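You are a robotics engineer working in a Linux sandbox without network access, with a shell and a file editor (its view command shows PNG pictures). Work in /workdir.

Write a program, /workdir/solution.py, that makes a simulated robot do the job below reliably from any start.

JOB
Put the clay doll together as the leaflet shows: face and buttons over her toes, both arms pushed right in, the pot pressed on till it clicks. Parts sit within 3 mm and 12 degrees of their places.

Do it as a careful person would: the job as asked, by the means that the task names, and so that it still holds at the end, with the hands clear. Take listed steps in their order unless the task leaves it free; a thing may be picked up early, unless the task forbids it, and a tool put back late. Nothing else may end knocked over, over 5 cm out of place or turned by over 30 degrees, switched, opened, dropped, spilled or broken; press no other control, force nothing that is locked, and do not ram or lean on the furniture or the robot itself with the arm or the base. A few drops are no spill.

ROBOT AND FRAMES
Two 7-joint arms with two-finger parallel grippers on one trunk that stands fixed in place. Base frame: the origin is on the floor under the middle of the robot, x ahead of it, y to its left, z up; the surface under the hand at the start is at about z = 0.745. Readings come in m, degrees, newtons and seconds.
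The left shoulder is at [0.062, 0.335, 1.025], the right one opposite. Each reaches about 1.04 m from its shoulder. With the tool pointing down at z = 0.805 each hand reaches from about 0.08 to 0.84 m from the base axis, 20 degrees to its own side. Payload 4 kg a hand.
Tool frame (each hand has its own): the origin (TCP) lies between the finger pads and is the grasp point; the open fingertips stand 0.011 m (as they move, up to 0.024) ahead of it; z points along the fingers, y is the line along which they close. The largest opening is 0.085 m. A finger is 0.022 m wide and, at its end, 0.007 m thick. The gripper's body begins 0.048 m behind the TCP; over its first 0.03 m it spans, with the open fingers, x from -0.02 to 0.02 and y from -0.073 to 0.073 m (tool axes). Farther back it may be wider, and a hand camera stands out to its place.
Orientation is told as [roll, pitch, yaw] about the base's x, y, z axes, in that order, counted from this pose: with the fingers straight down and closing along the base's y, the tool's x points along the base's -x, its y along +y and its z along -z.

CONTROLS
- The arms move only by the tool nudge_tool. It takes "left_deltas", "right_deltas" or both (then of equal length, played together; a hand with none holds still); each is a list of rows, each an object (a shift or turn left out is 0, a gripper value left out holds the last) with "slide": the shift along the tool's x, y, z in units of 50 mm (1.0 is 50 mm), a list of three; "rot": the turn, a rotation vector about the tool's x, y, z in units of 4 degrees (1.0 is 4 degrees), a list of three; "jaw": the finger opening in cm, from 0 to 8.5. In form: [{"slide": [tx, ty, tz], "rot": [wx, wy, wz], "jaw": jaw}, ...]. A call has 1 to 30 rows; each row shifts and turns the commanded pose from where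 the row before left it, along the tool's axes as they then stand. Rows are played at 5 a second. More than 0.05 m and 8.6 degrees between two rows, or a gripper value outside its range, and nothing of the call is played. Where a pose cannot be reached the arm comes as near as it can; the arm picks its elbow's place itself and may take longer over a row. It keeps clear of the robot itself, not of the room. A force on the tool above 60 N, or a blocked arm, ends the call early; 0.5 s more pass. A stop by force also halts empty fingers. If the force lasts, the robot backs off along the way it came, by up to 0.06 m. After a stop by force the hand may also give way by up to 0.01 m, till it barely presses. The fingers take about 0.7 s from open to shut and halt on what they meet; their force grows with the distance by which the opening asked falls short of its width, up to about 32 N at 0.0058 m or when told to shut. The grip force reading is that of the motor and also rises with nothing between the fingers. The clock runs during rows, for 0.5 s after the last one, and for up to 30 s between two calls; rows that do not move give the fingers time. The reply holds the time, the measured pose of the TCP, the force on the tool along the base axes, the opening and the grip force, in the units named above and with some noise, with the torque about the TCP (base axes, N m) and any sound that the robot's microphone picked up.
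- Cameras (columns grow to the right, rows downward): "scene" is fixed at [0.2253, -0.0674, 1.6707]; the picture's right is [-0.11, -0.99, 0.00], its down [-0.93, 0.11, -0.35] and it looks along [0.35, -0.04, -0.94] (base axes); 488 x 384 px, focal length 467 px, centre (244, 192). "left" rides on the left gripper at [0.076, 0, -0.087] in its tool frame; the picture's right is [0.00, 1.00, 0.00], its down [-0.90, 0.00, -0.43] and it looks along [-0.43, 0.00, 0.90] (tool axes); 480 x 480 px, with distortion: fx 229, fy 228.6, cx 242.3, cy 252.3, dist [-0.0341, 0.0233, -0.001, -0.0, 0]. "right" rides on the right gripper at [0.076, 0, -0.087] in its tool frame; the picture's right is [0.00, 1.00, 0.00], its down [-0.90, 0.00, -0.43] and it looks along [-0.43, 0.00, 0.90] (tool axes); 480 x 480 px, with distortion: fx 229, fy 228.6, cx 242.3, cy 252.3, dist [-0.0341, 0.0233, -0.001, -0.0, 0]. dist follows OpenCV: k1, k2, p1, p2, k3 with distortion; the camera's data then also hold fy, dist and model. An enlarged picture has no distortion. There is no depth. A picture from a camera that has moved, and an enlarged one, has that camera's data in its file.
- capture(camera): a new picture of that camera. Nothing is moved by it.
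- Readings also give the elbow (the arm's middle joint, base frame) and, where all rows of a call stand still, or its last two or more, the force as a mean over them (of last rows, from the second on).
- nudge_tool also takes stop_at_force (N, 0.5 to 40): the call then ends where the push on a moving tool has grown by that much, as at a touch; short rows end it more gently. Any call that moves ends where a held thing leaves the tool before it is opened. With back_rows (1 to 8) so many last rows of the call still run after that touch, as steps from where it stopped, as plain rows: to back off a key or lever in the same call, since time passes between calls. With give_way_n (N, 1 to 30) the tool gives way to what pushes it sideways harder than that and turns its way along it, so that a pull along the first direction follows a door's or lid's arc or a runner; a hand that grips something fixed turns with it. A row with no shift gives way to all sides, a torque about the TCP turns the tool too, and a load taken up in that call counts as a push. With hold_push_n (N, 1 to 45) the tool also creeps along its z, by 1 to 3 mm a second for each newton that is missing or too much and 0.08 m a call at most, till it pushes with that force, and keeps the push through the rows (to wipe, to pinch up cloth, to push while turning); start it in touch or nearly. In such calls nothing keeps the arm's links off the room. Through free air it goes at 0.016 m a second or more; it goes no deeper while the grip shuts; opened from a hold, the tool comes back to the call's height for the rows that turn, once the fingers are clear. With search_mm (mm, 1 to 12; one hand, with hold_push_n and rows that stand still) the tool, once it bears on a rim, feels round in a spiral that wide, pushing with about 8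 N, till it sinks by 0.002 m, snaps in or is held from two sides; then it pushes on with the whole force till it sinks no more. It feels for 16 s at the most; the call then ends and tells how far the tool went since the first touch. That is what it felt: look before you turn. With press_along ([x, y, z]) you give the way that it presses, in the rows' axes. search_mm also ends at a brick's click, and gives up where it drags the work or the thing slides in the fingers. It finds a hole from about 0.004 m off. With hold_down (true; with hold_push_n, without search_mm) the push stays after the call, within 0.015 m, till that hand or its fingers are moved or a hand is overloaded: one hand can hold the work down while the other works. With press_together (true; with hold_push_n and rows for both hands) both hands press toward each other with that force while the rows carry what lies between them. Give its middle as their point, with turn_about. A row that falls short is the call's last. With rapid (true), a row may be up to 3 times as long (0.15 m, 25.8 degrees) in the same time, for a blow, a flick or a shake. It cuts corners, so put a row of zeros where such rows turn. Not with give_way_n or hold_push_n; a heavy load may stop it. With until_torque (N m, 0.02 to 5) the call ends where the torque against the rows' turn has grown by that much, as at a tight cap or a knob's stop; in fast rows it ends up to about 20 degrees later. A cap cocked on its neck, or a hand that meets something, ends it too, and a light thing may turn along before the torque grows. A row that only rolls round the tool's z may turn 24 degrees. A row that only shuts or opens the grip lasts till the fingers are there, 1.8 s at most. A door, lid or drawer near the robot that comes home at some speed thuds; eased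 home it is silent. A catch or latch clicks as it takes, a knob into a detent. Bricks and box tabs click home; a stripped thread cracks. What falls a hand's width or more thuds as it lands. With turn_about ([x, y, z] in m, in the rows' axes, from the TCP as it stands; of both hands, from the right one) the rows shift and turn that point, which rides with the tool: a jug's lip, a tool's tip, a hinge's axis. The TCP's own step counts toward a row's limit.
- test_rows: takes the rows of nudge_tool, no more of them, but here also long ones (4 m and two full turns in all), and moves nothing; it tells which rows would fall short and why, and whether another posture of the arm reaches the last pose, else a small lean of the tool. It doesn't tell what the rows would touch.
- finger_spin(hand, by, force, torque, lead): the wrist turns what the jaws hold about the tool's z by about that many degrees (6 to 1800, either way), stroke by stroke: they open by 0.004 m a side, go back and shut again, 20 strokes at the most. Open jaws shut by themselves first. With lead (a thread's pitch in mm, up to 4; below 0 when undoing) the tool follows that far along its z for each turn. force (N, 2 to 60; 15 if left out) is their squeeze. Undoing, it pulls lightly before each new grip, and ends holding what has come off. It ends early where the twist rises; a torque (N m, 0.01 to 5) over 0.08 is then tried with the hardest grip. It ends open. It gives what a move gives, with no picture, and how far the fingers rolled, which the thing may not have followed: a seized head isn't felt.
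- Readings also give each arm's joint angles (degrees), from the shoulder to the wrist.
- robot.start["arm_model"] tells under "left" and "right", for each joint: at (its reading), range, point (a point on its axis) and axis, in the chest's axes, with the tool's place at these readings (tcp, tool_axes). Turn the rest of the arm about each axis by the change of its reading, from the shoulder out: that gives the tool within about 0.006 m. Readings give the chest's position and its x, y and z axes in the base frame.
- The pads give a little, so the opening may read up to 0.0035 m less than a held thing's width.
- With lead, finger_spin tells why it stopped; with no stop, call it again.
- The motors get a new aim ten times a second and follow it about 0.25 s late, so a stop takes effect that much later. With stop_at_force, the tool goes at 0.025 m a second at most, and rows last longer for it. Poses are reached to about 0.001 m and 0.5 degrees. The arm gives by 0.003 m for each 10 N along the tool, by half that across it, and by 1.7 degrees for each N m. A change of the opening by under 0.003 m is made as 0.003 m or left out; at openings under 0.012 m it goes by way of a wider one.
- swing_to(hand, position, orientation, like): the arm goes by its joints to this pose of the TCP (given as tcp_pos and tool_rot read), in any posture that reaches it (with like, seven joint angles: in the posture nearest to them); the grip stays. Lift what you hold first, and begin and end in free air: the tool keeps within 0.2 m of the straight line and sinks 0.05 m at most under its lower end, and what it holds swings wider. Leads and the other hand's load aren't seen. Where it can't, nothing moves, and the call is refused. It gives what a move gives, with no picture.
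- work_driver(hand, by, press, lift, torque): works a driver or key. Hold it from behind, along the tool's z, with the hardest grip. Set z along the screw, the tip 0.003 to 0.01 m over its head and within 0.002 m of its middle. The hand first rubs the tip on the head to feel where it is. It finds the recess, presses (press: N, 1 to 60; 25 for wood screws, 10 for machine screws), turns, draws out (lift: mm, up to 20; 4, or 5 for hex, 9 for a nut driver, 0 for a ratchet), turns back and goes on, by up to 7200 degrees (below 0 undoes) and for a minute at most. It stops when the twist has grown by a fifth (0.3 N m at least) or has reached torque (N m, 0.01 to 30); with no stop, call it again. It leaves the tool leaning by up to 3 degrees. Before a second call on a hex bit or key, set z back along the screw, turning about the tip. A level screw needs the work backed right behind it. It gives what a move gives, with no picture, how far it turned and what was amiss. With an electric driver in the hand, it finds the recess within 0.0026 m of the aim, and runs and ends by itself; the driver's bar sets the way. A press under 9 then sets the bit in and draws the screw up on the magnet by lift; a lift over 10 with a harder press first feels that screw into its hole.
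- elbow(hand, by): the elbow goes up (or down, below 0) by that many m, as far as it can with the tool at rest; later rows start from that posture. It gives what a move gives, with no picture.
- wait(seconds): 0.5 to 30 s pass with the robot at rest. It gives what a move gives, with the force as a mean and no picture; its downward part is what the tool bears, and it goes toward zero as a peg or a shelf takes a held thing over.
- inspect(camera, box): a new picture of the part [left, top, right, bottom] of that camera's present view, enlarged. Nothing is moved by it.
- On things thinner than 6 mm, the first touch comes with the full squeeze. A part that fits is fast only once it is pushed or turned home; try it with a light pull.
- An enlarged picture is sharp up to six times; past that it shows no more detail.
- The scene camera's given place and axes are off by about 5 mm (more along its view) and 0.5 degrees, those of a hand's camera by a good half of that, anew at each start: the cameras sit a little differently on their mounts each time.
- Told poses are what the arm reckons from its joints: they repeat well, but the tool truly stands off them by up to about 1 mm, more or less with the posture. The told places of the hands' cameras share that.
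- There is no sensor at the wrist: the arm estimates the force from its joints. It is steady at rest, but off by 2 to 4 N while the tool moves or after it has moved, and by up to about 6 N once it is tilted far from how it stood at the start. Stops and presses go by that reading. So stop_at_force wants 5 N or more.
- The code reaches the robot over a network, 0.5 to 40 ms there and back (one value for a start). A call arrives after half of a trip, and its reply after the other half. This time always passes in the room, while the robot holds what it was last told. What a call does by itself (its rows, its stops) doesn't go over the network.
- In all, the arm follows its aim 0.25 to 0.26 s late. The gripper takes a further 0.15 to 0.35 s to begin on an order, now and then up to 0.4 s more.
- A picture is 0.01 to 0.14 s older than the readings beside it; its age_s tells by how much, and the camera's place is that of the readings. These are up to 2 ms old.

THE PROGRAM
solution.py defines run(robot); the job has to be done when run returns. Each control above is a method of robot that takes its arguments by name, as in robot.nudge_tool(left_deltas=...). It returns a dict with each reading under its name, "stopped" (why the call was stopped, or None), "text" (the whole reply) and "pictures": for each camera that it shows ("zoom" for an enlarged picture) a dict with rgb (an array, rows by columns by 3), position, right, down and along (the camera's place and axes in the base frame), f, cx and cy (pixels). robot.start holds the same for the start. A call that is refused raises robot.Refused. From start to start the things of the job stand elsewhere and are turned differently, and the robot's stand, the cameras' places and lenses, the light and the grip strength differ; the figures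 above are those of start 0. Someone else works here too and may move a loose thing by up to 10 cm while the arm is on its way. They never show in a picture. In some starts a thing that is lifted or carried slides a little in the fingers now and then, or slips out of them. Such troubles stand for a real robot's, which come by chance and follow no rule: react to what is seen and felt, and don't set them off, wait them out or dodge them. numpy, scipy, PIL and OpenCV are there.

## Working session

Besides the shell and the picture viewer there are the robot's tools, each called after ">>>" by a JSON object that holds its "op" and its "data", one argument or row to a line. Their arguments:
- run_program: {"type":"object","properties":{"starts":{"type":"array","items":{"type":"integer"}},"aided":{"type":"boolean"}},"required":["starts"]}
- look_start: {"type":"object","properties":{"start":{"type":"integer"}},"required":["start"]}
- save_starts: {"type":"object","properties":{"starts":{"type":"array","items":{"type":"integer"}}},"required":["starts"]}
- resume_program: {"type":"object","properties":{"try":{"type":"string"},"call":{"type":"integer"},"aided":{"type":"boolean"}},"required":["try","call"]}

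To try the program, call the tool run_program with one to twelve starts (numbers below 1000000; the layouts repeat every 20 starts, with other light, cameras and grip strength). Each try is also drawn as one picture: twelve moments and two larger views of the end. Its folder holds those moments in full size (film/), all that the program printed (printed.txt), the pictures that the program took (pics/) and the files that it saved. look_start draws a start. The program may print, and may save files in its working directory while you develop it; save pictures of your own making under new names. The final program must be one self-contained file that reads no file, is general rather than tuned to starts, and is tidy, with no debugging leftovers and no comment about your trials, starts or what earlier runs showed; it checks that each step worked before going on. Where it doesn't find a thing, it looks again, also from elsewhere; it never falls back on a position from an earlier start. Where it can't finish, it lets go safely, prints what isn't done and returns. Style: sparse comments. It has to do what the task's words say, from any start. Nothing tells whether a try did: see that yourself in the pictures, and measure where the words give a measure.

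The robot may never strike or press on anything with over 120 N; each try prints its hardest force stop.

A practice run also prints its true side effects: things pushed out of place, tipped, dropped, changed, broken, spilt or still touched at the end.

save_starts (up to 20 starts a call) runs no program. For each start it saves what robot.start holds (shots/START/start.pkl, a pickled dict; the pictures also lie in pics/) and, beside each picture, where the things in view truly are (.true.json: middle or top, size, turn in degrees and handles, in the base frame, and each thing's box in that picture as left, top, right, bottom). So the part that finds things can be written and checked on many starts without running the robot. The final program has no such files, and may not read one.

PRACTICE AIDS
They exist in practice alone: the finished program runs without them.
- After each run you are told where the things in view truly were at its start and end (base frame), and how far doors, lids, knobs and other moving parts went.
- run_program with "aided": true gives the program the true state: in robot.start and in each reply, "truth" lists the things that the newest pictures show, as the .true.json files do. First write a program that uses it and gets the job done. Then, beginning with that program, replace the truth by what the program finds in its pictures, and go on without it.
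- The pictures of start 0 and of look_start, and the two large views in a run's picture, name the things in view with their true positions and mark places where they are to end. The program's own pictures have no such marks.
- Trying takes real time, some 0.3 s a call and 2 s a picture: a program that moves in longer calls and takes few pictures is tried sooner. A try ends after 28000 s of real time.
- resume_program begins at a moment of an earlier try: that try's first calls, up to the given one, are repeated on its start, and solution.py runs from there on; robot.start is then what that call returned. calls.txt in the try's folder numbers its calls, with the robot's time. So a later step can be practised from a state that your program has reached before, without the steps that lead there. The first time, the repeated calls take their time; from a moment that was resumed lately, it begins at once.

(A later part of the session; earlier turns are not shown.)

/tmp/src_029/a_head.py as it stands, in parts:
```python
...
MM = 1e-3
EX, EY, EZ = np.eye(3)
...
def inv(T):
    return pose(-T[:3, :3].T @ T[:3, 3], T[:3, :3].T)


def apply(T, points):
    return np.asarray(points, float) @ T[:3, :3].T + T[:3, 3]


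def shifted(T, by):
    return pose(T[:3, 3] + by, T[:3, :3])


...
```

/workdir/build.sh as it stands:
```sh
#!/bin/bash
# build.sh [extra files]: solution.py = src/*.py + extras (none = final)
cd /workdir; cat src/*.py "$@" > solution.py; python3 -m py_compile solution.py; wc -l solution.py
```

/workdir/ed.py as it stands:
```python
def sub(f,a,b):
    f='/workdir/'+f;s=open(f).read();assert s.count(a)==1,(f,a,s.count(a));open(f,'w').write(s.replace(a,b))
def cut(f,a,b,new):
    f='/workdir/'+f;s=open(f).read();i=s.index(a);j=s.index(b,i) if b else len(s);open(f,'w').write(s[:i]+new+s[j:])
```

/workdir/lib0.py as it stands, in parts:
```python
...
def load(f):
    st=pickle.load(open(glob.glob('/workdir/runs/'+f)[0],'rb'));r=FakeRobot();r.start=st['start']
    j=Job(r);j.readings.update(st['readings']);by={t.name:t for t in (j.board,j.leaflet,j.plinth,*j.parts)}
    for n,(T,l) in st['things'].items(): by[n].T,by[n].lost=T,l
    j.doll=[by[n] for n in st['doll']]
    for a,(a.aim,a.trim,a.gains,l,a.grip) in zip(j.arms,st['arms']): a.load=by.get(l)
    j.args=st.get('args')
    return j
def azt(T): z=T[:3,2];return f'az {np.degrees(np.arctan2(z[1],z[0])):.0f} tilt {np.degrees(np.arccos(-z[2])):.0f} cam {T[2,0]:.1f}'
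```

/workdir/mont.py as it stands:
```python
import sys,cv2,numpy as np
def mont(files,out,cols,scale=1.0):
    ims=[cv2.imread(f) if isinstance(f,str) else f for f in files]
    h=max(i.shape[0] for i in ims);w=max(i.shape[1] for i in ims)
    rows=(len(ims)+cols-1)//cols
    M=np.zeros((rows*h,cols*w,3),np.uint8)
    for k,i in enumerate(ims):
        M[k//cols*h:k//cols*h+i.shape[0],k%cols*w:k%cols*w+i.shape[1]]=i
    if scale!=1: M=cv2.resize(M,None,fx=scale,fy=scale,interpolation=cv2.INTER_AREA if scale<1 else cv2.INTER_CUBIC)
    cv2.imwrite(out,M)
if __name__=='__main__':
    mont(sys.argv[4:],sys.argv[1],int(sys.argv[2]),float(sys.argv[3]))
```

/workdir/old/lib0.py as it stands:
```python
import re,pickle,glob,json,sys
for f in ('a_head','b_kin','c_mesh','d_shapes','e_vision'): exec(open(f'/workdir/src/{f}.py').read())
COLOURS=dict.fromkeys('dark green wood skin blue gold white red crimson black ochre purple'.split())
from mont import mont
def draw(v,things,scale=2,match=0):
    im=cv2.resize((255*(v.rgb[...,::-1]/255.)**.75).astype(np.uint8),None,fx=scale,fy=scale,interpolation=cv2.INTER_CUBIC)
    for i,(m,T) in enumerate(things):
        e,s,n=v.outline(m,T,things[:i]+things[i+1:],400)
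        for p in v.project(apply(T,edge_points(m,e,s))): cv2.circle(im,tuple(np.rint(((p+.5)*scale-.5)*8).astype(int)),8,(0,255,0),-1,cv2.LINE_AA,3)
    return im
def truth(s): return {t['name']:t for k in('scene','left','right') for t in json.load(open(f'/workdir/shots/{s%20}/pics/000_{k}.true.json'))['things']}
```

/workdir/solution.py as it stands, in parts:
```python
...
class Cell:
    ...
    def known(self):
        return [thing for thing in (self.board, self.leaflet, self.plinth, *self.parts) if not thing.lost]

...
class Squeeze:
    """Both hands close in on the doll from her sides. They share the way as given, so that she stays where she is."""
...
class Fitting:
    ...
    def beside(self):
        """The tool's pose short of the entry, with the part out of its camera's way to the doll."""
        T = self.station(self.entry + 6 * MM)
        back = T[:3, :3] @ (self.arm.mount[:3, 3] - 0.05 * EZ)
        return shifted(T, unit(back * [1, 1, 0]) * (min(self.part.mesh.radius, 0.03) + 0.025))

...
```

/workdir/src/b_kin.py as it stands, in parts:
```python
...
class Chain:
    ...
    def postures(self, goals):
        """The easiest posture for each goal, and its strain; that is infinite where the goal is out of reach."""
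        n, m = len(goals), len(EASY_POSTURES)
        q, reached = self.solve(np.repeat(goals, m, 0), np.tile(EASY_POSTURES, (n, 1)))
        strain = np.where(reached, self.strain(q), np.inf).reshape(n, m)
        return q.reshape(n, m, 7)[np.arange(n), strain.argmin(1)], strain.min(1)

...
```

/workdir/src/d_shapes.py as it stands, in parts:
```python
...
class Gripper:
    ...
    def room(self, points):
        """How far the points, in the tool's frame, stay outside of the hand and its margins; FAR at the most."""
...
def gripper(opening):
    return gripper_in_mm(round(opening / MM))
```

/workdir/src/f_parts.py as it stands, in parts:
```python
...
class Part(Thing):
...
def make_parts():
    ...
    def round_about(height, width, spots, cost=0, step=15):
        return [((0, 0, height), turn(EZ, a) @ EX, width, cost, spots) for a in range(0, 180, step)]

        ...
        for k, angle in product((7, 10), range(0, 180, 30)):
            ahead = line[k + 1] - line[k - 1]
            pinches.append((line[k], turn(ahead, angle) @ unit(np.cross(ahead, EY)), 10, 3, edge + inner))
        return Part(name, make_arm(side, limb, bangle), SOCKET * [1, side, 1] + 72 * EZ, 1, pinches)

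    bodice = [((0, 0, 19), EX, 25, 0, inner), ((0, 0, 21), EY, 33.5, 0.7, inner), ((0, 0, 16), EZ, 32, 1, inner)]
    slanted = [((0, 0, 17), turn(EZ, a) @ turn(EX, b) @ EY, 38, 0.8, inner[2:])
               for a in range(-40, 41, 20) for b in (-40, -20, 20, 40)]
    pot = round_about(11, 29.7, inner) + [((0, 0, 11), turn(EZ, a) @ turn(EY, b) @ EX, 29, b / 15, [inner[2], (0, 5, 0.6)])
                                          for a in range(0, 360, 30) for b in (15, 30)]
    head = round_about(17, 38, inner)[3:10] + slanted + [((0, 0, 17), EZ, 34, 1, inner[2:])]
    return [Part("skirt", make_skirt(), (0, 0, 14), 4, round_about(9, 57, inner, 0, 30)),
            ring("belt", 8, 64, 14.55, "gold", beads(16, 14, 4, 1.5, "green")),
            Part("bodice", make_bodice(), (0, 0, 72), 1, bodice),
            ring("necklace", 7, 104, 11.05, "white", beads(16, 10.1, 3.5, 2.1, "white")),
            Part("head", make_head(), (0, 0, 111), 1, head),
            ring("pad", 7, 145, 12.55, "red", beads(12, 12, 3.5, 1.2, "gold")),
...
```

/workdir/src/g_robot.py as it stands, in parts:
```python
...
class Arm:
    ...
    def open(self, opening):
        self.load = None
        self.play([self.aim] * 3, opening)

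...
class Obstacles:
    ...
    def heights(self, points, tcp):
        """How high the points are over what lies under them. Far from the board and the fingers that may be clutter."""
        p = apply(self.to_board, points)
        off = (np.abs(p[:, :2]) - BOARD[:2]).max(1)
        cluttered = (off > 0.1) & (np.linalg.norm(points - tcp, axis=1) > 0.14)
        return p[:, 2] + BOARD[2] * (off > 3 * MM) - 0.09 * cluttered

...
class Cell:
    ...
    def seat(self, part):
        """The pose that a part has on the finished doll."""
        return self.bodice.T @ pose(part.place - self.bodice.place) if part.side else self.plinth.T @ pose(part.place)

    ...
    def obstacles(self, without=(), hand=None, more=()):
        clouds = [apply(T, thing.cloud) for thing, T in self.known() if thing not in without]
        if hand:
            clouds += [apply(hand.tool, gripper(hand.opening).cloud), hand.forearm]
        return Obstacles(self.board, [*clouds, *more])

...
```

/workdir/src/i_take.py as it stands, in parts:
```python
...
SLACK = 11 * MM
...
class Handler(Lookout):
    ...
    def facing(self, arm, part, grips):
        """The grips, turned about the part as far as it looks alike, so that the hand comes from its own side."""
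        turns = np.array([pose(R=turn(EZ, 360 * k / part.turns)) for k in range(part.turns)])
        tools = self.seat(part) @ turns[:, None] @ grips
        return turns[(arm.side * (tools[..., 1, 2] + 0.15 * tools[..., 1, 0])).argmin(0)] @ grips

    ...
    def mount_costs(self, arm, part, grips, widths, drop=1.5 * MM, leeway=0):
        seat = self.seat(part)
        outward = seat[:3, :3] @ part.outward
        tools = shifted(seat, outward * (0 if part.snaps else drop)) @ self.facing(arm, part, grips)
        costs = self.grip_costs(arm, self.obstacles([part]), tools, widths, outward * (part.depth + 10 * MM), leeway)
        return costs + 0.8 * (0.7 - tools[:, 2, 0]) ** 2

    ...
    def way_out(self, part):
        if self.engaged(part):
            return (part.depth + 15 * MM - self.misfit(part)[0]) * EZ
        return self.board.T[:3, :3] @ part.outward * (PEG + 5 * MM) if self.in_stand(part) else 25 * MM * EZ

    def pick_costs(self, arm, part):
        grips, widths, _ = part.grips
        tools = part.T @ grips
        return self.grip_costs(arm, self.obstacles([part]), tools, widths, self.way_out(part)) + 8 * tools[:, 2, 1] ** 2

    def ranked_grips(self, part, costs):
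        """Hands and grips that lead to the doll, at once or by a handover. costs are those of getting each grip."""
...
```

```bash
cd /workdir && cat > /tmp/t1.py <<'E'
exec(open('/workdir/lib0.py').read())
j=load('029_start10/state_455.pkl');p=j.parts[6];G,W,Rk=p.grips;ob=j.obstacles([p]);way=j.way_out(p)
print(j.board.T[:3,3],ob.heights(p.points,p.centre).min(),apply(p.T,[0,0,.011]))
T0=p.T
for dz in (0,1.5):
  p.T=shifted(T0,dz*MM*EZ);tools=p.T@G
  def h(T,w):
    c=gripper(w).mesh.vertices;return (ob.heights(apply(T,c),T[:3,3])-0.3*MM+0.05*np.minimum(c[:,2],0)).min()
  ks=[k for k,T in enumerate(tools) if T[2,2]<0 and min(h(T,W[k]),h(T,W[k]+SLACK))>0]
  k2=[k for k in ks if min(ob.room(tools[k],W[k]),ob.room(tools[k],W[k]+SLACK))>0]
  print(dz,len(ks),len(k2),[np.isfinite(a.chain.postures(tools[ks])[1]).sum() for a in j.arms])
  for k in ks[::max(1,len(ks)//12)]: print('  ',azt(tools[k]),tools[k][:3,1],round(ob.room(tools[k],W[k]+SLACK)*1000,1),Rk[k],j.arms[1].chain.postures(tools[k][None])[1])
E
./py /tmp/t1.py
```

```text
[ 0.63 -0.03  0.75] -0.0060823200284895185 [ 0.77 -0.18  0.76]
0 12 1 [np.int64(0), np.int64(2)]
   az 158 tilt 32 cam 0.5 [ 0.42  0.91 -0.03] -13.3 1.6 [inf]
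   az 160 tilt 20 cam 0.3 [ 0.42  0.91 -0.03] -2.2 1.6 [inf]
   az 160 tilt 20 cam -0.3 [-0.42 -0.91  0.03] -2.2 1.6 [inf]
   az 38 tilt 18 cam -0.2 [-0.02  0.98  0.2 ] -11.1 1.6 [1.93]
   az 38 tilt 18 cam 0.2 [ 0.02 -0.98 -0.2 ] -3.0 1.6 [0.]
   az -167 tilt 21 cam 0.4 [-0.11  0.99 -0.05] -9.1 2.6 [inf]
   az -169 tilt 33 cam 0.5 [-0.11  0.99 -0.05] -37.5 2.6 [inf]
   az -159 tilt 18 cam 0.3 [-0.52  0.85  0.06] -5.9 2.6 [inf]
   az -154 tilt 30 cam 0.5 [-0.52  0.85  0.06] -32.2 2.6 [inf]
   az -159 tilt 18 cam -0.3 [ 0.52 -0.85 -0.06] -14.7 2.6 [inf]
   az 153 tilt 17 cam 0.0 [-0.83  0.47  0.29] 0.1 1.6 [inf]
   az 153 tilt 17 cam -0.0 [ 0.83 -0.47 -0.29] -5.8 1.6 [inf]
1.5 41 10 [np.int64(1), np.int64(5)]
   az 144 tilt 24 cam -0.3 [-0.92 -0.32  0.24] -10.8 0.3 [inf]
   az -142 tilt 15 cam 0.1 [-0.92 -0.32  0.24] -15.9 0.3 [inf]
   az 144 tilt 24 cam 0.3 [ 0.92  0.32 -0.24] -10.8 0.3 [inf]
   az -142 tilt 15 cam -0.1 [ 0.92  0.32 -0.24] -15.9 0.3 [inf]
   az -137 tilt 18 cam -0.0 [ 0.72  0.62 -0.31] -12.1 1.6 [inf]
   az 169 tilt 8 cam 0.1 [ 0.42  0.91 -0.03] 1.5 1.6 [inf]
   az 160 tilt 20 cam -0.3 [-0.42 -0.91  0.03] -1.8 1.6 [inf]
   az -94 tilt 15 cam 0.1 [-0.28 -0.93  0.25] -5.7 2.6 [inf]
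   az 79 tilt 12 cam -0.0 [-0.02  0.98  0.2 ] -17.1 1.6 [4.11]
   az -167 tilt 21 cam 0.4 [-0.11  0.99 -0.05] -8.6 2.6 [inf]
   az 139 tilt 19 cam 0.1 [-0.48  0.82  0.32] 0.1 1.6 [inf]
   az 102 tilt 19 cam 0.1 [ 0.48 -0.82 -0.32] 0.1 1.6 [inf]
   az -154 tilt 30 cam 0.5 [-0.52  0.85  0.06] -31.5 2.6 [inf]
   az 153 tilt 17 cam 0.0 [-0.83  0.47  0.29] 1.6 1.6 [inf]
```

```bash
cd /workdir && python3 - <<'E'
exec(open('/workdir/ed.py').read())
sub('src/f_parts.py','29, b / 15, [inner[2], (0, 5, 0.6)])','29, b / 15, edge)')
sub('src/f_parts.py','pot = round_about(11, 29.7, inner) +','pot = round_about(11, 29.7, edge + inner) +')
sub('src/g_robot.py','(off > 3 * MM)','(off > 2 * MM)')
E
cat > /tmp/t1.py <<'E'
exec(open('/workdir/lib0.py').read())
j=load('029_start10/state_455.pkl');p=j.parts[6];G,W,Rk=p.grips;print(len(G))
T0=p.T
for dz in (0,1.5):
  t=time.time();p.T=shifted(T0,dz*MM*EZ);c={a:j.pick_costs(a,p) for a in j.arms};ch=j.ranked_grips(p,c);print([np.isfinite(x).sum() for x in c.values()],len(ch),time.time()-t)
  for a,g,w in ch[:4]: print(a.name,azt(p.T@g),(p.T@g)[:3,1],g[:3,1],apply(inv(g),[0,0,.011])*1000,azt(j.seat(p)@j.facing(a,p,g[None])[0]),j.mount_costs(a,p,g[None],[w]))
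E
./py /tmp/t1.py
```

```text
8640
[np.int64(0), np.int64(8)] 6 16.530434131622314
right az 38 tilt 18 cam 0.2 [ 0.02 -0.98 -0.2 ] [0.   0.97 0.26] [-7.3  -0.   20.01] az 85 tilt 39 cam 0.6 [0.36]
right az 79 tilt 12 cam 0.0 [ 0.02 -0.98 -0.2 ] [0.   0.97 0.26] [ 0.   -0.   19.71] az 75 tilt 28 cam 0.4 [0.48]
right az 79 tilt 12 cam 0.0 [ 0.02 -0.98 -0.2 ] [0.   0.97 0.26] [-7.3  -0.   20.01] az 75 tilt 28 cam 0.4 [0.42]
right az -60 tilt 21 cam 0.3 [-0.28 -0.93  0.25] [0.43 0.75 0.5 ] [-7.3   0.   20.01] az 81 tilt 55 cam 0.6 [0.73]
[np.int64(0), np.int64(19)] 17 17.641420602798462
right az 38 tilt 18 cam 0.2 [ 0.02 -0.98 -0.2 ] [0.   0.97 0.26] [-7.3  -0.   20.01] az 85 tilt 39 cam 0.6 [0.36]
right az -31 tilt 16 cam 0.3 [-0.42 -0.91  0.03] [0.48 0.84 0.26] [-7.3  -0.   20.01] az 92 tilt 50 cam 0.7 [0.34]
right az 79 tilt 12 cam 0.0 [ 0.02 -0.98 -0.2 ] [0.   0.97 0.26] [ 0.   -0.   19.71] az 75 tilt 28 cam 0.4 [0.48]
right az 79 tilt 12 cam 0.0 [ 0.02 -0.98 -0.2 ] [0.   0.97 0.26] [-7.3  -0.   20.01] az 75 tilt 28 cam 0.4 [0.42]
```

```bash
cd /workdir
./build.sh dbg.py && python3 -m pyflakes solution.py 2>/dev/null | head
```

```text
2076 solution.py
```

>>> {"op": "run_program", "data": {
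  "starts": [3,7,10,16,17,20,25,29,31,32,33,38],
  "aided": true
}}

```text
start 3: the simulator could not run this start; take another

start 7: the program did not end by itself; ended at 125 s after 65 calls; force stops 0; side effects: none; picture: runs/030_start7/film.png
truly, at the start (base frame, m): doll skirt middle [0.528, 0.04, 0.788], turned -90.0 degrees; doll belt middle [0.423, 0.12, 0.767], turned -90.0 degrees; doll bodice middle [0.528, 0.12, 0.779], turned -90.0 degrees; doll necklace middle [0.423, 0.04, 0.766], turned -90.0 degrees; doll head middle [0.619, -0.228, 0.762], turned -156.0 degrees; head pad middle [0.423, -0.29, 0.766], turned -90.0 degrees; raised arm middle [0.528, -0.264, 0.83], turned -90.0 degrees; lowered arm middle [0.52, -0.303, 0.789], turned -90.0 degrees; doll pot middle [0.638, -0.13, 0.759], turned -94.0 degrees; orange t-shirt middle [0.621, 0.355, 0.777], its own corners (two of the hem, then the upper outer ends) [[0.542, 0.35, 0.746], [0.614, 0.358, 0.746], [0.67, 0.256, 0.746], [0.566, 0.432, 0.746]], the middle of its top edge [0.705, 0.332, 0.75], 20% lying open; doll plinth middle [0.478, -0.085, 0.835], turned -90.0 degrees; doll board middle [0.478, -0.085, 0.778], turned -90.0 degrees; doll leaflet middle [0.746, -0.087, 0.878], turned -90.0 degrees
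truly, at the end (base frame, m): doll skirt middle [0.528, 0.04, 0.788], turned -90.0 degrees; doll belt middle [0.423, 0.12, 0.767], turned -90.0 degrees; doll bodice middle [0.528, 0.12, 0.779], turned -90.0 degrees; doll necklace middle [0.423, 0.04, 0.766], turned -90.0 degrees; doll head middle [0.619, -0.228, 0.762], turned -156.0 degrees; head pad middle [0.423, -0.29, 0.766], turned -90.0 degrees; raised arm middle [0.528, -0.264, 0.83], turned -90.0 degrees; lowered arm middle [0.52, -0.303, 0.789], turned -90.0 degrees; doll pot middle [0.638, -0.13, 0.759], turned -94.0 degrees; orange t-shirt middle [0.621, 0.355, 0.777], its own corners (two of the hem, then the upper outer ends) [[0.542, 0.35, 0.746], [0.614, 0.358, 0.746], [0.67, 0.256, 0.746], [0.566, 0.432, 0.746]], the middle of its top edge [0.705, 0.332, 0.75], 20% lying open; doll plinth middle [0.478, -0.085, 0.835], turned -90.0 degrees; doll board middle [0.478, -0.085, 0.778], turned -90.0 degrees; doll leaflet middle [0.746, -0.087, 0.878], turned -90.0 degrees

start 10: the simulator could not run this start; take another

start 16: the program ran to its end; ended at 1582 s after 820 calls; force stops 0; side effects: none; picture: runs/030_start16/film.png
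truly, at the start (base frame, m): doll skirt middle [0.528, -0.01, 0.788], turned -90.0 degrees; doll belt middle [0.423, 0.07, 0.767], turned -90.0 degrees; doll bodice middle [0.528, 0.07, 0.779], turned -90.0 degrees; doll necklace middle [0.423, -0.01, 0.766], turned -90.0 degrees; doll head middle [0.444, -0.268, 0.773], turned -127.0 degrees; head pad middle [0.423, -0.34, 0.766], turned -90.0 degrees; raised arm middle [0.528, -0.314, 0.83], turned -90.0 degrees; lowered arm middle [0.52, -0.353, 0.789], turned -90.0 degrees; doll pot middle [0.592, -0.244, 0.767], turned -46.0 degrees; doll plinth middle [0.478, -0.135, 0.835], turned -90.0 degrees; doll board middle [0.478, -0.135, 0.778], turned -90.0 degrees; doll leaflet middle [0.749, -0.099, 0.878], turned -96.0 degrees; orange t-shirt middle [0.621, 0.305, 0.777], its own corners (two of the hem, then the upper outer ends) [[0.542, 0.3, 0.746], [0.614, 0.308, 0.746], [0.67, 0.206, 0.746], [0.566, 0.382, 0.746]], the middle of its top edge [0.705, 0.282, 0.75], 20% lying open
truly, at the end (base frame, m): doll skirt middle [0.481, -0.133, 0.794], turned -91.0 degrees; doll belt middle [0.481, -0.133, 0.823], turned -91.0 degrees; doll bodice middle [0.481, -0.133, 0.843], turned -94.0 degrees; doll necklace middle [0.481, -0.133, 0.862], turned -94.0 degrees; doll head middle [0.486, -0.133, 0.883], turned -94.0 degrees; head pad middle [0.481, -0.133, 0.903], turned -93.0 degrees; raised arm middle [0.483, -0.112, 0.877], turned -99.0 degrees; lowered arm middle [0.472, -0.155, 0.834], turned -90.0 degrees; doll pot middle [0.481, -0.133, 0.92], turned -75.0 degrees; doll plinth middle [0.481, -0.133, 0.835], turned -91.0 degrees; orange t-shirt middle [0.621, 0.305, 0.777], its own corners (two of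 the hem, then the upper outer ends) [[0.542, 0.3, 0.746], [0.614, 0.308, 0.746], [0.67, 0.206, 0.746], [0.566, 0.382, 0.746]], the middle of its top edge [0.705, 0.282, 0.75], 20% lying open; doll board middle [0.478, -0.135, 0.778], turned -90.0 degrees; doll leaflet middle [0.749, -0.099, 0.878], turned -96.0 degrees
the pot isn't where it was. | The doll is together. 3371s

start 17: the program ran to its end; ended at 1435 s after 756 calls; force stops 0; side effects: none; picture: runs/030_start17/film.png
truly, at the start (base frame, m): doll skirt middle [0.678, 0.09, 0.788], turned -90.0 degrees; doll belt middle [0.573, 0.17, 0.767], turned -90.0 degrees; doll bodice middle [0.678, 0.17, 0.779], turned -90.0 degrees; doll necklace middle [0.573, 0.09, 0.766], turned -90.0 degrees; doll head middle [0.378, 0.167, 0.761], turned 3.0 degrees; head pad middle [0.573, -0.24, 0.766], turned -90.0 degrees; raised arm middle [0.678, -0.214, 0.83], turned -90.0 degrees; lowered arm middle [0.67, -0.253, 0.789], turned -90.0 degrees; doll pot middle [0.726, -0.094, 0.767], turned -173.0 degrees; doll plinth middle [0.628, -0.035, 0.835], turned -90.0 degrees; doll board middle [0.628, -0.035, 0.778], turned -90.0 degrees; orange t-shirt middle [0.771, 0.404, 0.777], its own corners (two of the hem, then the upper outer ends) [[0.692, 0.4, 0.746], [0.764, 0.408, 0.746], [0.82, 0.306, 0.746], [0.716, 0.481, 0.746]], the middle of its top edge [0.855, 0.382, 0.75], 20% lying open; doll leaflet middle [0.891, -0.101, 0.878], turned -92.0 degrees
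truly, at the end (base frame, m): doll skirt middle [0.628, -0.033, 0.794], turned -89.0 degrees; doll belt middle [0.628, -0.033, 0.823], turned -89.0 degrees; doll bodice middle [0.628, -0.033, 0.843], turned -87.0 degrees; doll necklace middle [0.628, -0.033, 0.862], turned -87.0 degrees; doll head middle [0.633, -0.033, 0.883], turned -87.0 degrees; head pad middle [0.628, -0.033, 0.903], turned -87.0 degrees; raised arm middle [0.628, -0.01, 0.877], turned -90.0 degrees; lowered arm middle [0.621, -0.056, 0.835], turned -84.0 degrees; doll pot middle [0.628, -0.034, 0.92], turned -145.0 degrees; doll plinth middle [0.628, -0.034, 0.835], turned -89.0 degrees; doll board middle [0.628, -0.035, 0.778], turned -90.0 degrees; orange t-shirt middle [0.771, 0.404, 0.777], its own corners (two of the hem, then the upper outer ends) [[0.692, 0.4, 0.746], [0.764, 0.408, 0.746], [0.82, 0.306, 0.746], [0.716, 0.481, 0.746]], the middle of its top edge [0.855, 0.382, 0.75], 20% lying open
The doll is together. 3287s

start 20: the program ran to its end; ended at 1433 s after 755 calls; force stops 0; side effects: none; picture: runs/030_start20/film.png
truly, at the start (base frame, m): doll skirt middle [0.628, 0.04, 0.788], turned -90.0 degrees; doll belt middle [0.523, 0.12, 0.767], turned -90.0 degrees; doll bodice middle [0.628, 0.12, 0.779], turned -90.0 degrees; doll necklace middle [0.523, 0.04, 0.766], turned -90.0 degrees; doll head middle [0.48, -0.193, 0.772], turned 12.0 degrees; head pad middle [0.523, -0.29, 0.766], turned -90.0 degrees; raised arm middle [0.628, -0.264, 0.83], turned -90.0 degrees; lowered arm middle [0.62, -0.303, 0.789], turned -90.0 degrees; doll pot middle [0.681, -0.128, 0.767], turned -16.0 degrees; doll plinth middle [0.578, -0.085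, 0.835], turned -90.0 degrees; doll board middle [0.578, -0.085, 0.778], turned -90.0 degrees
truly, at the end (base frame, m): doll skirt middle [0.582, -0.085, 0.794], turned -87.0 degrees; doll belt middle [0.582, -0.085, 0.823], turned -87.0 degrees; doll bodice middle [0.582, -0.085, 0.843], turned -88.0 degrees; doll necklace middle [0.582, -0.085, 0.862], turned -88.0 degrees; doll head middle [0.587, -0.085, 0.883], turned -88.0 degrees; head pad middle [0.582, -0.085, 0.903], turned -88.0 degrees; raised arm middle [0.582, -0.062, 0.876], turned -90.0 degrees; lowered arm middle [0.575, -0.108, 0.834], turned -89.0 degrees; doll pot middle [0.582, -0.085, 0.92], turned -17.0 degrees; doll plinth middle [0.582, -0.085, 0.835], turned -88.0 degrees; doll board middle [0.578, -0.085, 0.778], turned -90.0 degrees; orange t-shirt middle [0.721, 0.354, 0.777], its own corners (two of the hem, then the upper outer ends) [[0.642, 0.35, 0.746], [0.714, 0.358, 0.746], [0.77, 0.256, 0.746], [0.666, 0.431, 0.746]], the middle of its top edge [0.805, 0.332, 0.75], 20% lying open
The doll is together. 3304s

start 25: the program ran to its end; ended at 1448 s after 768 calls; force stops 0; side effects: none; picture: runs/030_start25/film.png
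truly, at the start (base frame, m): doll skirt middle [0.678, 0.04, 0.788], turned -90.0 degrees; doll belt middle [0.573, 0.12, 0.767], turned -90.0 degrees; doll bodice middle [0.678, 0.12, 0.779], turned -90.0 degrees; doll necklace middle [0.573, 0.04, 0.766], turned -90.0 degrees; doll head middle [0.713, -0.119, 0.772], turned -14.0 degrees; head pad middle [0.573, -0.29, 0.766], turned -90.0 degrees; raised arm middle [0.678, -0.264, 0.83], turned -90.0 degrees; lowered arm middle [0.67, -0.303, 0.789], turned -90.0 degrees; doll pot middle [0.565, -0.183, 0.767], turned 25.0 degrees; doll plinth middle [0.628, -0.085, 0.835], turned -90.0 degrees; doll board middle [0.628, -0.085, 0.778], turned -90.0 degrees
truly, at the end (base frame, m): doll skirt middle [0.631, -0.086, 0.794], turned -91.0 degrees; doll belt middle [0.631, -0.086, 0.823], turned -91.0 degrees; doll bodice middle [0.631, -0.086, 0.843], turned -91.0 degrees; doll necklace middle [0.631, -0.086, 0.862], turned -91.0 degrees; doll head middle [0.636, -0.086, 0.883], turned -91.0 degrees; head pad middle [0.631, -0.086, 0.903], turned -91.0 degrees; raised arm middle [0.633, -0.063, 0.876], turned -94.0 degrees; lowered arm middle [0.623, -0.108, 0.835], turned -88.0 degrees; doll pot middle [0.63, -0.086, 0.92], turned 0.0 degrees; doll plinth middle [0.63, -0.086, 0.835], turned -91.0 degrees; doll board middle [0.628, -0.085, 0.778], turned -90.0 degrees; orange t-shirt middle [0.771, 0.355, 0.777], its own corners (two of the hem, then the upper outer ends) [[0.692, 0.35, 0.746], [0.764, 0.358, 0.746], [0.82, 0.256, 0.746], [0.716, 0.432, 0.746]], the middle of its top edge [0.855, 0.332, 0.75], 20% lying open
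The doll is together. 3335s

start 29: the program ran to its end; ended at 1416 s after 764 calls; force stops 0; side effects: none; picture: runs/030_start29/film.png
truly, at the start (base frame, m): doll skirt middle [0.628, 0.14, 0.788], turned -90.0 degrees; doll belt middle [0.523, 0.22, 0.767], turned -90.0 degrees; doll bodice middle [0.628, 0.22, 0.779], turned -90.0 degrees; doll necklace middle [0.523, 0.14, 0.766], turned -90.0 degrees; doll head middle [0.693, 0.02, 0.772], turned 86.0 degrees; head pad middle [0.523, -0.19, 0.766], turned -90.0 degrees; raised arm middle [0.628, -0.164, 0.83], turned -90.0 degrees; lowered arm middle [0.62, -0.203, 0.789], turned -90.0 degrees; doll pot middle [0.654, -0.115, 0.767], turned -36.0 degrees; doll plinth middle [0.578, 0.015, 0.835], turned -90.0 degrees; doll board middle [0.578, 0.015, 0.778], turned -90.0 degrees
truly, at the end (base frame, m): doll skirt middle [0.577, 0.013, 0.794], turned -89.0 degrees; doll belt middle [0.578, 0.013, 0.823], turned -89.0 degrees; doll bodice middle [0.577, 0.013, 0.843], turned -89.0 degrees; doll necklace middle [0.577, 0.013, 0.862], turned -89.0 degrees; doll head middle [0.582, 0.013, 0.883], turned -89.0 degrees; lowered arm middle [0.57, -0.01, 0.835], turned -85.0 degrees; doll pot middle [0.577, 0.013, 0.92], turned -54.0 degrees; doll plinth middle [0.577, 0.013, 0.835], turned -89.0 degrees; doll board middle [0.578, 0.015, 0.778], turned -90.0 degrees; orange t-shirt middle [0.721, 0.455, 0.777], its own corners (two of the hem, then the upper outer ends) [[0.642, 0.45, 0.746], [0.714, 0.458, 0.746], [0.77, 0.356, 0.746], [0.666, 0.532, 0.746]], the middle of its top edge [0.805, 0.432, 0.75], 20% lying open
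The doll is together. 3231s

start 31: the program ran to its end; ended at 1567 s after 822 calls; force stops 0; side effects: none; picture: runs/030_start31/film.png
truly, at the start (base frame, m): doll skirt middle [0.628, 0.09, 0.788], turned -90.0 degrees; doll belt middle [0.523, 0.17, 0.767], turned -90.0 degrees; doll bodice middle [0.628, 0.17, 0.779], turned -90.0 degrees; doll necklace middle [0.523, 0.09, 0.766], turned -90.0 degrees; doll head middle [0.561, -0.165, 0.772], turned 143.0 degrees; head pad middle [0.523, -0.24, 0.766], turned -90.0 degrees; raised arm middle [0.628, -0.214, 0.83], turned -90.0 degrees; lowered arm middle [0.62, -0.253, 0.789], turned -90.0 degrees; doll pot middle [0.664, -0.094, 0.767], turned 144.0 degrees; doll plinth middle [0.578, -0.035, 0.835], turned -90.0 degrees; doll board middle [0.578, -0.035, 0.778], turned -90.0 degrees
truly, at the end (base frame, m): doll skirt middle [0.58, -0.037, 0.794], turned -89.0 degrees; doll belt middle [0.58, -0.037, 0.823], turned -89.0 degrees; doll bodice middle [0.58, -0.037, 0.843], turned -89.0 degrees; doll necklace middle [0.58, -0.037, 0.862], turned -89.0 degrees; doll head middle [0.585, -0.037, 0.883], turned -89.0 degrees; head pad middle [0.58, -0.037, 0.903], turned -88.0 degrees; raised arm middle [0.581, -0.013, 0.876], turned -93.0 degrees; lowered arm middle [0.573, -0.06, 0.834], turned -86.0 degrees; doll pot middle [0.58, -0.037, 0.92], turned 129.0 degrees; doll plinth middle [0.58, -0.037, 0.835], turned -88.0 degrees; doll board middle [0.578, -0.035, 0.778], turned -90.0 degrees; orange t-shirt middle [0.721, 0.405, 0.777], its own corners (two of the hem, then the upper outer ends) [[0.642, 0.4, 0.746], [0.714, 0.408, 0.746], [0.77, 0.306, 0.746],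 [0.666, 0.482, 0.746]], the middle of its top edge [0.805, 0.382, 0.75], 20% lying open
the head isn't where it was. | The doll is together. 3385s

start 32: the program did not end by itself; ended at 70 s after 56 calls; force stops 0; side effects: none; picture: runs/030_start32/film.png
truly, at the start (base frame, m): doll skirt middle [0.628, 0.04, 0.788], turned -90.0 degrees; doll belt middle [0.523, 0.12, 0.767], turned -90.0 degrees; doll bodice middle [0.628, 0.12, 0.779], turned -90.0 degrees; doll necklace middle [0.523, 0.04, 0.766], turned -90.0 degrees; doll head middle [0.666, -0.023, 0.772], turned 99.0 degrees; head pad middle [0.523, -0.29, 0.766], turned -90.0 degrees; raised arm middle [0.628, -0.264, 0.83], turned -90.0 degrees; lowered arm middle [0.62, -0.303, 0.789], turned -90.0 degrees; doll pot middle [0.629, -0.218, 0.767], turned 105.0 degrees; doll plinth middle [0.578, -0.085, 0.835], turned -90.0 degrees; doll board middle [0.578, -0.085, 0.778], turned -90.0 degrees; doll leaflet middle [0.854, -0.143, 0.878], turned -88.0 degrees
truly, at the end (base frame, m): doll skirt middle [0.628, 0.04, 0.788], turned -90.0 degrees; doll belt middle [0.523, 0.12, 0.767], turned -90.0 degrees; doll bodice middle [0.628, 0.12, 0.779], turned -90.0 degrees; doll necklace middle [0.523, 0.04, 0.766], turned -90.0 degrees; doll head middle [0.666, -0.023, 0.772], turned 99.0 degrees; head pad middle [0.523, -0.29, 0.766], turned -90.0 degrees; raised arm middle [0.628, -0.264, 0.83], turned -90.0 degrees; lowered arm middle [0.62, -0.303, 0.789], turned -90.0 degrees; doll pot middle [0.629, -0.218, 0.767], turned 105.0 degrees; doll plinth middle [0.578, -0.085, 0.835], turned -90.0 degrees; doll board middle [0.578, -0.085, 0.778], turned -90.0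 degrees; orange t-shirt middle [0.721, 0.355, 0.777], its own corners (two of the hem, then the upper outer ends) [[0.642, 0.35, 0.746], [0.714, 0.358, 0.746], [0.77, 0.256, 0.746], [0.666, 0.432, 0.746]], the middle of its top edge [0.805, 0.332, 0.75], 20% lying open

start 33: the program ran to its end; ended at 1385 s after 735 calls; force stops 0; side effects: none; picture: runs/030_start33/film.png
truly, at the start (base frame, m): doll skirt middle [0.528, 0.09, 0.788], turned -90.0 degrees; doll belt middle [0.423, 0.17, 0.767], turned -90.0 degrees; doll bodice middle [0.528, 0.17, 0.779], turned -90.0 degrees; doll necklace middle [0.423, 0.09, 0.766], turned -90.0 degrees; doll head middle [0.571, -0.068, 0.772], turned 153.0 degrees; head pad middle [0.423, -0.24, 0.766], turned -90.0 degrees; raised arm middle [0.528, -0.214, 0.83], turned -90.0 degrees; lowered arm middle [0.52, -0.253, 0.789], turned -90.0 degrees; doll pot middle [0.455, -0.164, 0.767], turned -146.0 degrees; doll plinth middle [0.478, -0.035, 0.835], turned -90.0 degrees; doll board middle [0.478, -0.035, 0.778], turned -90.0 degrees; doll leaflet middle [0.73, -0.087, 0.878], turned -88.0 degrees; orange t-shirt middle [0.621, 0.405, 0.777], its own corners (two of the hem, then the upper outer ends) [[0.542, 0.4, 0.746], [0.614, 0.408, 0.746], [0.67, 0.306, 0.746], [0.566, 0.482, 0.746]], the middle of its top edge [0.705, 0.382, 0.75], 20% lying open
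truly, at the end (base frame, m): doll skirt middle [0.479, -0.036, 0.794], turned -88.0 degrees; doll belt middle [0.479, -0.036, 0.823], turned -89.0 degrees; doll bodice middle [0.479, -0.036, 0.843], turned -86.0 degrees; doll necklace middle [0.479, -0.036, 0.862], turned -86.0 degrees; doll head middle [0.484, -0.035, 0.883], turned -86.0 degrees; head pad middle [0.479, -0.036, 0.903], turned -89.0 degrees; raised arm middle [0.478, -0.012, 0.876], turned -89.0 degrees; lowered arm middle [0.472, -0.059, 0.835], turned -85.0 degrees; doll pot middle [0.479, -0.036, 0.92], turned -171.0 degrees; orange t-shirt middle [0.621, 0.405, 0.777], its own corners (two of the hem, then the upper outer ends) [[0.542, 0.4, 0.746], [0.614, 0.408, 0.746], [0.67, 0.306, 0.746], [0.566, 0.482, 0.746]], the middle of its top edge [0.705, 0.382, 0.75], 20% lying open; doll plinth middle [0.479, -0.036, 0.835], turned -87.0 degrees; doll board middle [0.478, -0.035, 0.778], turned -90.0 degrees; doll leaflet middle [0.73, -0.087, 0.878], turned -88.0 degrees
The doll is together. 3103s

start 38: the program ran to its end; ended at 1472 s after 778 calls; force stops 0; side effects: none; picture: runs/030_start38/film.png
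truly, at the start (base frame, m): doll skirt middle [0.528, 0.04, 0.788], turned -90.0 degrees; doll belt middle [0.423, 0.12, 0.767], turned -90.0 degrees; doll bodice middle [0.528, 0.12, 0.779], turned -90.0 degrees; doll necklace middle [0.423, 0.04, 0.766], turned -90.0 degrees; doll head middle [0.627, -0.165, 0.761], turned -91.0 degrees; head pad middle [0.423, -0.29, 0.766], turned -90.0 degrees; raised arm middle [0.528, -0.264, 0.83], turned -90.0 degrees; lowered arm middle [0.52, -0.303, 0.789], turned -90.0 degrees; doll pot middle [0.504, -0.182, 0.767], turned 115.0 degrees; doll plinth middle [0.478, -0.085, 0.835], turned -90.0 degrees; doll board middle [0.478, -0.085, 0.778], turned -90.0 degrees; doll leaflet middle [0.754, -0.03, 0.878], turned -93.0 degrees; orange t-shirt middle [0.621, 0.355, 0.777], its own corners (two of the hem, then the upper outer ends) [[0.542, 0.35, 0.746], [0.614, 0.358, 0.746], [0.67, 0.256, 0.746], [0.566, 0.432, 0.746]], the middle of its top edge [0.705, 0.332, 0.75], 20% lying open
truly, at the end (base frame, m): doll skirt middle [0.479, -0.082, 0.794], turned -89.0 degrees; doll belt middle [0.48, -0.082, 0.823], turned -89.0 degrees; doll bodice middle [0.479, -0.082, 0.843], turned -89.0 degrees; doll necklace middle [0.479, -0.082, 0.862], turned -89.0 degrees; doll head middle [0.485, -0.082, 0.883], turned -89.0 degrees; head pad middle [0.48, -0.082, 0.903], turned -90.0 degrees; raised arm middle [0.481, -0.059, 0.876], turned -92.0 degrees; lowered arm middle [0.472, -0.105, 0.835], turned -86.0 degrees; doll pot middle [0.48, -0.082, 0.92], turned -130.0 degrees; orange t-shirt middle [0.621, 0.355, 0.777], its own corners (two of the hem, then the upper outer ends) [[0.542, 0.35, 0.746], [0.614, 0.358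, 0.746], [0.67, 0.256, 0.746], [0.566, 0.432, 0.746]], the middle of its top edge [0.705, 0.332, 0.75], 20% lying open; doll plinth middle [0.48, -0.082, 0.835], turned -90.0 degrees; doll board middle [0.478, -0.085, 0.778], turned -90.0 degrees; doll leaflet middle [0.754, -0.03, 0.878], turned -93.0 degrees
the pot isn't where it was. | The doll is together. 3231s
```

```bash
cd /workdir; for s in 7 32 3 10; do echo == $s; ls runs/030_start$s 2>/dev/null | tr '\n' ' ' | cut -c1-200; tail -c 400 runs/030_start$s/printed.txt 2>/dev/null; tail -n 2 runs/030_start$s/log.txt 2>/dev/null | cut -c1-150; tail -n 2 runs/030_start$s/calls.txt 2>/dev/null | cut -c1-150; done; free -m; cat /sys/fs/cgroup/memory.events 2>/dev/null; dmesg 2>/dev/null | tail -5; df -h /workdir | tail -1; du -sh runs
```

```text
== 7
calls.txt d0010_000_fingers.jpg d0016_001_fingers.jpg d0021_002_leaflet.jpg d0056_003_plinth.jpg d0056_004_skirt.jpg d0056_005_belt.jpg d0056_006_bodice.jpg d0056_007_necklace.jpg d0056_008_head.jpg d
[64 111s] present 0.60 0.77 head [ 604.23 -223.04  754.58] [-53.77  16.17 -80.15] TRUE d[ 0.01 -0.05  0.88] yaw -66.0 tilt 56
[64 111s] >>> FIND
64 111.2 s inspect
65 125.0 s nudge_tool
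== 32
calls.txt d0010_000_fingers.jpg d0016_001_fingers.jpg d0021_002_leaflet.jpg film film.png log.txt pics printed.txt solution.py 
[47 61s]   travel right [ 511.44 -277.16  925.96] az 45 tilt 25 cam -0.4 [ -1.  18.   7. 115. -38.  36. -98.] [-19.   1. -24.  -1.  13.  -4. -12.] [0.
[56 70s]   travel right [ 450. -270. 1040.] az 75 tilt 20 cam 0.3 [-30.  11. -28. 100. -16.  66.  84.] [-2.  0. -3. -0.  1.  0. -1.] [0.]
55 68.1 s nudge_tool
56 70.2 s nudge_tool
== 3
d0010_000_fingers.jpg d0016_001_fingers.jpg d0021_002_leaflet.jpg d0056_003_plinth.jpg d0056_004_skirt.jpg d0056_005_belt.jpg d0056_006_bodice.jpg d0056_007_necklace.jpg d0056_008_head.jpg d0056_009_p
 [ 742.5  -97.5  765. ]]
[60 78s]   travel right [ 673.7  -110.22  874.1 ] az 0 tilt 25 cam 0.4 [ 27.  41.   4.  85.  14.  32. -35.] [-17.   3. -29.  -0.  33.   7. -23.] [0.]
== 10
d0010_000_fingers.jpg d0016_001_fingers.jpg d0021_002_leaflet.jpg log.txt pics printed.txt solution.py 
[46 60s]   travel right [ 560.03 -227.47  926.15] az 45 tilt 25 cam -0.4 [   9.   24.   10.  107.  -37.   37. -108.] [-20.   1. -27.  -1.  19.  -5. -1
[55 72s]   travel right [ 450. -270. 1040.] az 75 tilt 20 cam 0.3 [-31.  12. -29. 100. -15.  66.  83.] [-1.  0. -2. -0.  1. -0. -0.] [0.]
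               total        used        free      shared  buff/cache   available
Mem:            3984         363        3280          13         571        3621
Swap:              0           0           0
/dev/vda        252G  3.7G   78G   5% /
2.3G	runs
```

```bash
cd /workdir && cat src/c_mesh.py | sed -n 1,127p; python3 - <<'E'
for r in ('029_start19','030_start33'):
    L=[l.split() for l in open(f'/workdir/runs/{r}/calls.txt')];t=0;g=[]
    for l in L:
        try: x=float(l[1])
        except: continue
        g.append((x-t,l[0],l[3]));t=x
    print(r,len(g),t,[(round(a),b) for a,b,c in sorted(g)[::-1][:22]], sum(a for a,_,_ in g if a<2), sum(a for a,_,_ in g if 2<=a<8))
E
```

```text
# ---------------------------------------------------------------- shapes

# Each colour: two ends in the plane of (red - green, green - blue) / mean, a width, and a range of brightness.
COLOURS = {
    "purple": ((0.23, -0.41), (0.31, -0.41), 0.06, (-1, 2)),
    "green": ((-0.25, 0.25), (-0.62, 0.6), 0.1, (-1, 2)),
    "blue": ((-0.25, -0.07), (-0.19, -0.16), 0.055, (-1, 2)),
    "wood": ((0.2, 0.28), (0.28, 0.35), 0.06, (-1, 2)),
    "skin": ((0.32, 0.43), (0.52, 0.48), 0.075, (-1, 2)),
    "ochre": ((0.48, 0.72), (0.52, 1.1), 0.11, (-1, 2)),
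    "gold": ((-0.15, 0.2), (0.33, 0.65), 0.1, (0.2, 2)),
    "white": ((-0.05, 0.07), (0.03, 0.02), 0.06, (0.35, 2)),
    "crimson": ((0.8, -0.22), (1.3, -0.4), 0.1, (-1, 2)),
    "red": ((1.25, -0.02), (1.85, -0.04), 0.08, (-1, 2)),
    "black": ((0, 0.06), (0.12, -0.04), 0.09, (-1, 0.3)),
    "dark": ((0, 0), (1, 0), 2, (-1, 0.45)),
}
PURPLE = np.array([96, 72, 112])


class Mesh:
    """Coloured quads, built from grids of points in mm."""

    def __init__(self, *pieces):
        vertices, quads, colours, count = [], [], [], 0
        for grid, colour in pieces:
            index = count + np.arange(grid[..., 0].size).reshape(grid.shape[:2])
            nxt = np.roll(index, -1, 1)
            quads.append(np.stack([index[:-1], nxt[:-1], nxt[1:], index[1:]], -1).reshape(-1, 4))
            rows = [colour] * (len(grid) - 1) if isinstance(colour, str) else colour
            colours.append(np.repeat([list(COLOURS).index(c) for c in rows], grid.shape[1]))
            vertices.append(grid.reshape(-1, 3) * MM)
            count += index.size
        self.vertices, self.quads, self.colours = np.vstack(vertices), np.vstack(quads), np.concatenate(colours)
        corners = self.vertices[self.quads]
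        cross = np.cross(corners[:, 2] - corners[:, 0], corners[:, 3] - corners[:, 1])
        self.areas, self.normals, self.middles = np.linalg.norm(cross, axis=1) / 2, unit(cross), corners.mean(1)
        self.centre = (self.vertices.min(0) + self.vertices.max(0)) / 2
        self.radius = np.linalg.norm(self.vertices - self.centre, axis=1).max()

        sides = np.stack([self.quads, np.roll(self.quads, -1, 1)], -1).reshape(-1, 2)
        keys = sides.min(1) * count + sides.max(1)
        first = np.unique(keys, return_index=True)[1]
        last = len(keys) - 1 - np.unique(keys[::-1], return_index=True)[1]
        self.edges, self.flanks = sides[first], np.stack([first, last], 1) // 4
        a, b = self.flanks.T
        self.sharp = (a == b) | ((self.normals[a] * self.normals[b]).sum(1) < 0.6) | (self.colours[a] != self.colours[b])

    def scatter(self, count):
        """Points spread over the surface, and the quads they lie on."""
        rng = np.random.default_rng(0)
        faces = np.searchsorted(np.cumsum(self.areas), (np.arange(count) + 0.5) / count * self.areas.sum())
        u, v = rng.random((2, count, 1))
        c = self.vertices[self.quads[faces]]
        return (c[:, 0] * (1 - u) + c[:, 1] * u) * (1 - v) + (c[:, 3] * (1 - u) + c[:, 2] * u) * v, faces

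    def cloud(self, spacing):
        points = np.vstack([self.vertices, self.scatter(int(4 * self.areas.sum() / spacing ** 2))[0]])
        return points[np.unique(np.floor(points / spacing) @ [1, 1e3, 1e6], return_index=True)[1]]

    @cached_property
    def looks(self):
        """Surface points about the centre, their colours, directions to look from, and the area each shows to each."""
        points, faces = self.scatter(700)
        sides = directions(120)
        shown = np.maximum(0, sides @ self.normals[faces].T) * self.areas.sum() / len(points)
        for row, side in zip(shown, sides):
            row[row > 0] *= ~self.hides(self.centre + 0.2 * side, points[row > 0], 0.1 * MM)
        outer = shown.any(0)
        return points[outer] - self.centre, self.colours[faces[outer]], sides, shown[:, outer]

    def hides(self, eye, points, slack=0.5 * MM):
        """Which of the points this mesh hides from the eye."""
        rays = points - eye
        hidden = np.linalg.norm(np.cross(unit(rays), self.centre - eye), axis=1) < self.radius
        if hidden.any():
            quads = self.quads[((eye - self.middles) * self.normals).sum(1) > 0]
            corners = self.vertices[np.vstack([quads[:, :3], quads[:, [0, 2, 3]]])] - eye
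            duals = np.cross(corners[:, [1, 2, 0]], corners[:, [2, 0, 1]])
            volumes = (duals[:, 0] * corners[:, 0]).sum(1)
            real = np.abs(volumes) > 1e-13
            duals = (duals[real] / volumes[real, None, None]).astype(np.float32)
            a, b, c = (rays[hidden].astype(np.float32) @ m for m in duals.transpose(1, 2, 0))
            limit = 1 + slack / np.linalg.norm(rays[hidden], axis=1, keepdims=True)
            hidden[hidden] = ((a > 0) & (b > 0) & (c > 0) & (a + b + c > limit)).any(1)
        return hidden


def directions(count):
    """Unit vectors spread evenly over all sides."""
    z, a = 1 - (2 * np.arange(count) + 1) / count, np.arange(count) * np.pi * (3 - np.sqrt(5))
    return np.stack([np.sqrt(1 - z * z) * np.cos(a), np.sqrt(1 - z * z) * np.sin(a), z], 1)


def lathe(profile, n=40):
    """Rings of (radius, height) about z; a radius below 0 is the half width of a square ring."""
    a = np.arange(n) * 2 * np.pi / n + np.pi / 4
    ring = np.stack([np.cos(a), np.sin(a), 0 * a], 1)
    square = ring / np.abs(ring).max(1, keepdims=True)
    return np.array([(ring * r if r >= 0 else square * -r) + z * EZ for r, z in profile])


def ball(centre, radii, n=10):
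    a = np.linspace(0, np.pi, n // 2 + 1)
    return lathe(zip(np.sin(a), -np.cos(a)), n) * radii + centre


def block(low, high):
    low, high = np.array(low, float), np.array(high, float)
    return lathe([(0, -1), (-1, -1), (-1, 1), (0, 1)], 4) * (high - low) / 2 + (high + low) / 2


def beads(count, ring, height, radius, colour):
    return [(ball(turn(EZ, 360 * k / count) @ [0, ring, height], radius, 8), colour) for k in range(count)]


def smooth(knots, count):
    return CubicSpline(np.linspace(0, 1, len(knots)), np.array(knots, float))(np.linspace(0, 1, count))


def tube(line, radii, n=16):
    ahead = unit(np.gradient(line, axis=0))
    u = unit(EX - ahead * ahead[:, :1])
    a = np.arange(n)[:, None] * 2 * np.pi / n
    return line[:, None] + np.array(radii)[:, None, None] * (u[:, None] * np.cos(a) + np.cross(ahead, u)[:, None] * np.sin(a))

029_start19 765 1109.9 [(15, '428'), (15, '541'), (14, '287'), (11, '349'), (8, '152'), (8, '483'), (7, '95'), (7, '240'), (7, '29'), (7, '442'), (7, '537'), (7, '498'), (7, '169'), (7, '62'), (7, '345'), (7, '302'), (7, '283'), (7, '219'), (7, '147'), (7, '629'), (7, '478'), (7, '423')] 500.40000000000026 547.1999999999998
030_start33 735 1385.3 [(36, '456'), (31, '280'), (30, '53'), (29, '57'), (23, '341'), (21, '402'), (14, '520'), (11, '77'), (11, '149'), (9, '65'), (7, '62'), (7, '167'), (7, '398'), (7, '357'), (7, '276'), (7, '213'), (7, '337'), (7, '297'), (7, '233'), (7, '141'), (7, '55'), (7, '47')] 544.6999999999989 625.6000000000009
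```

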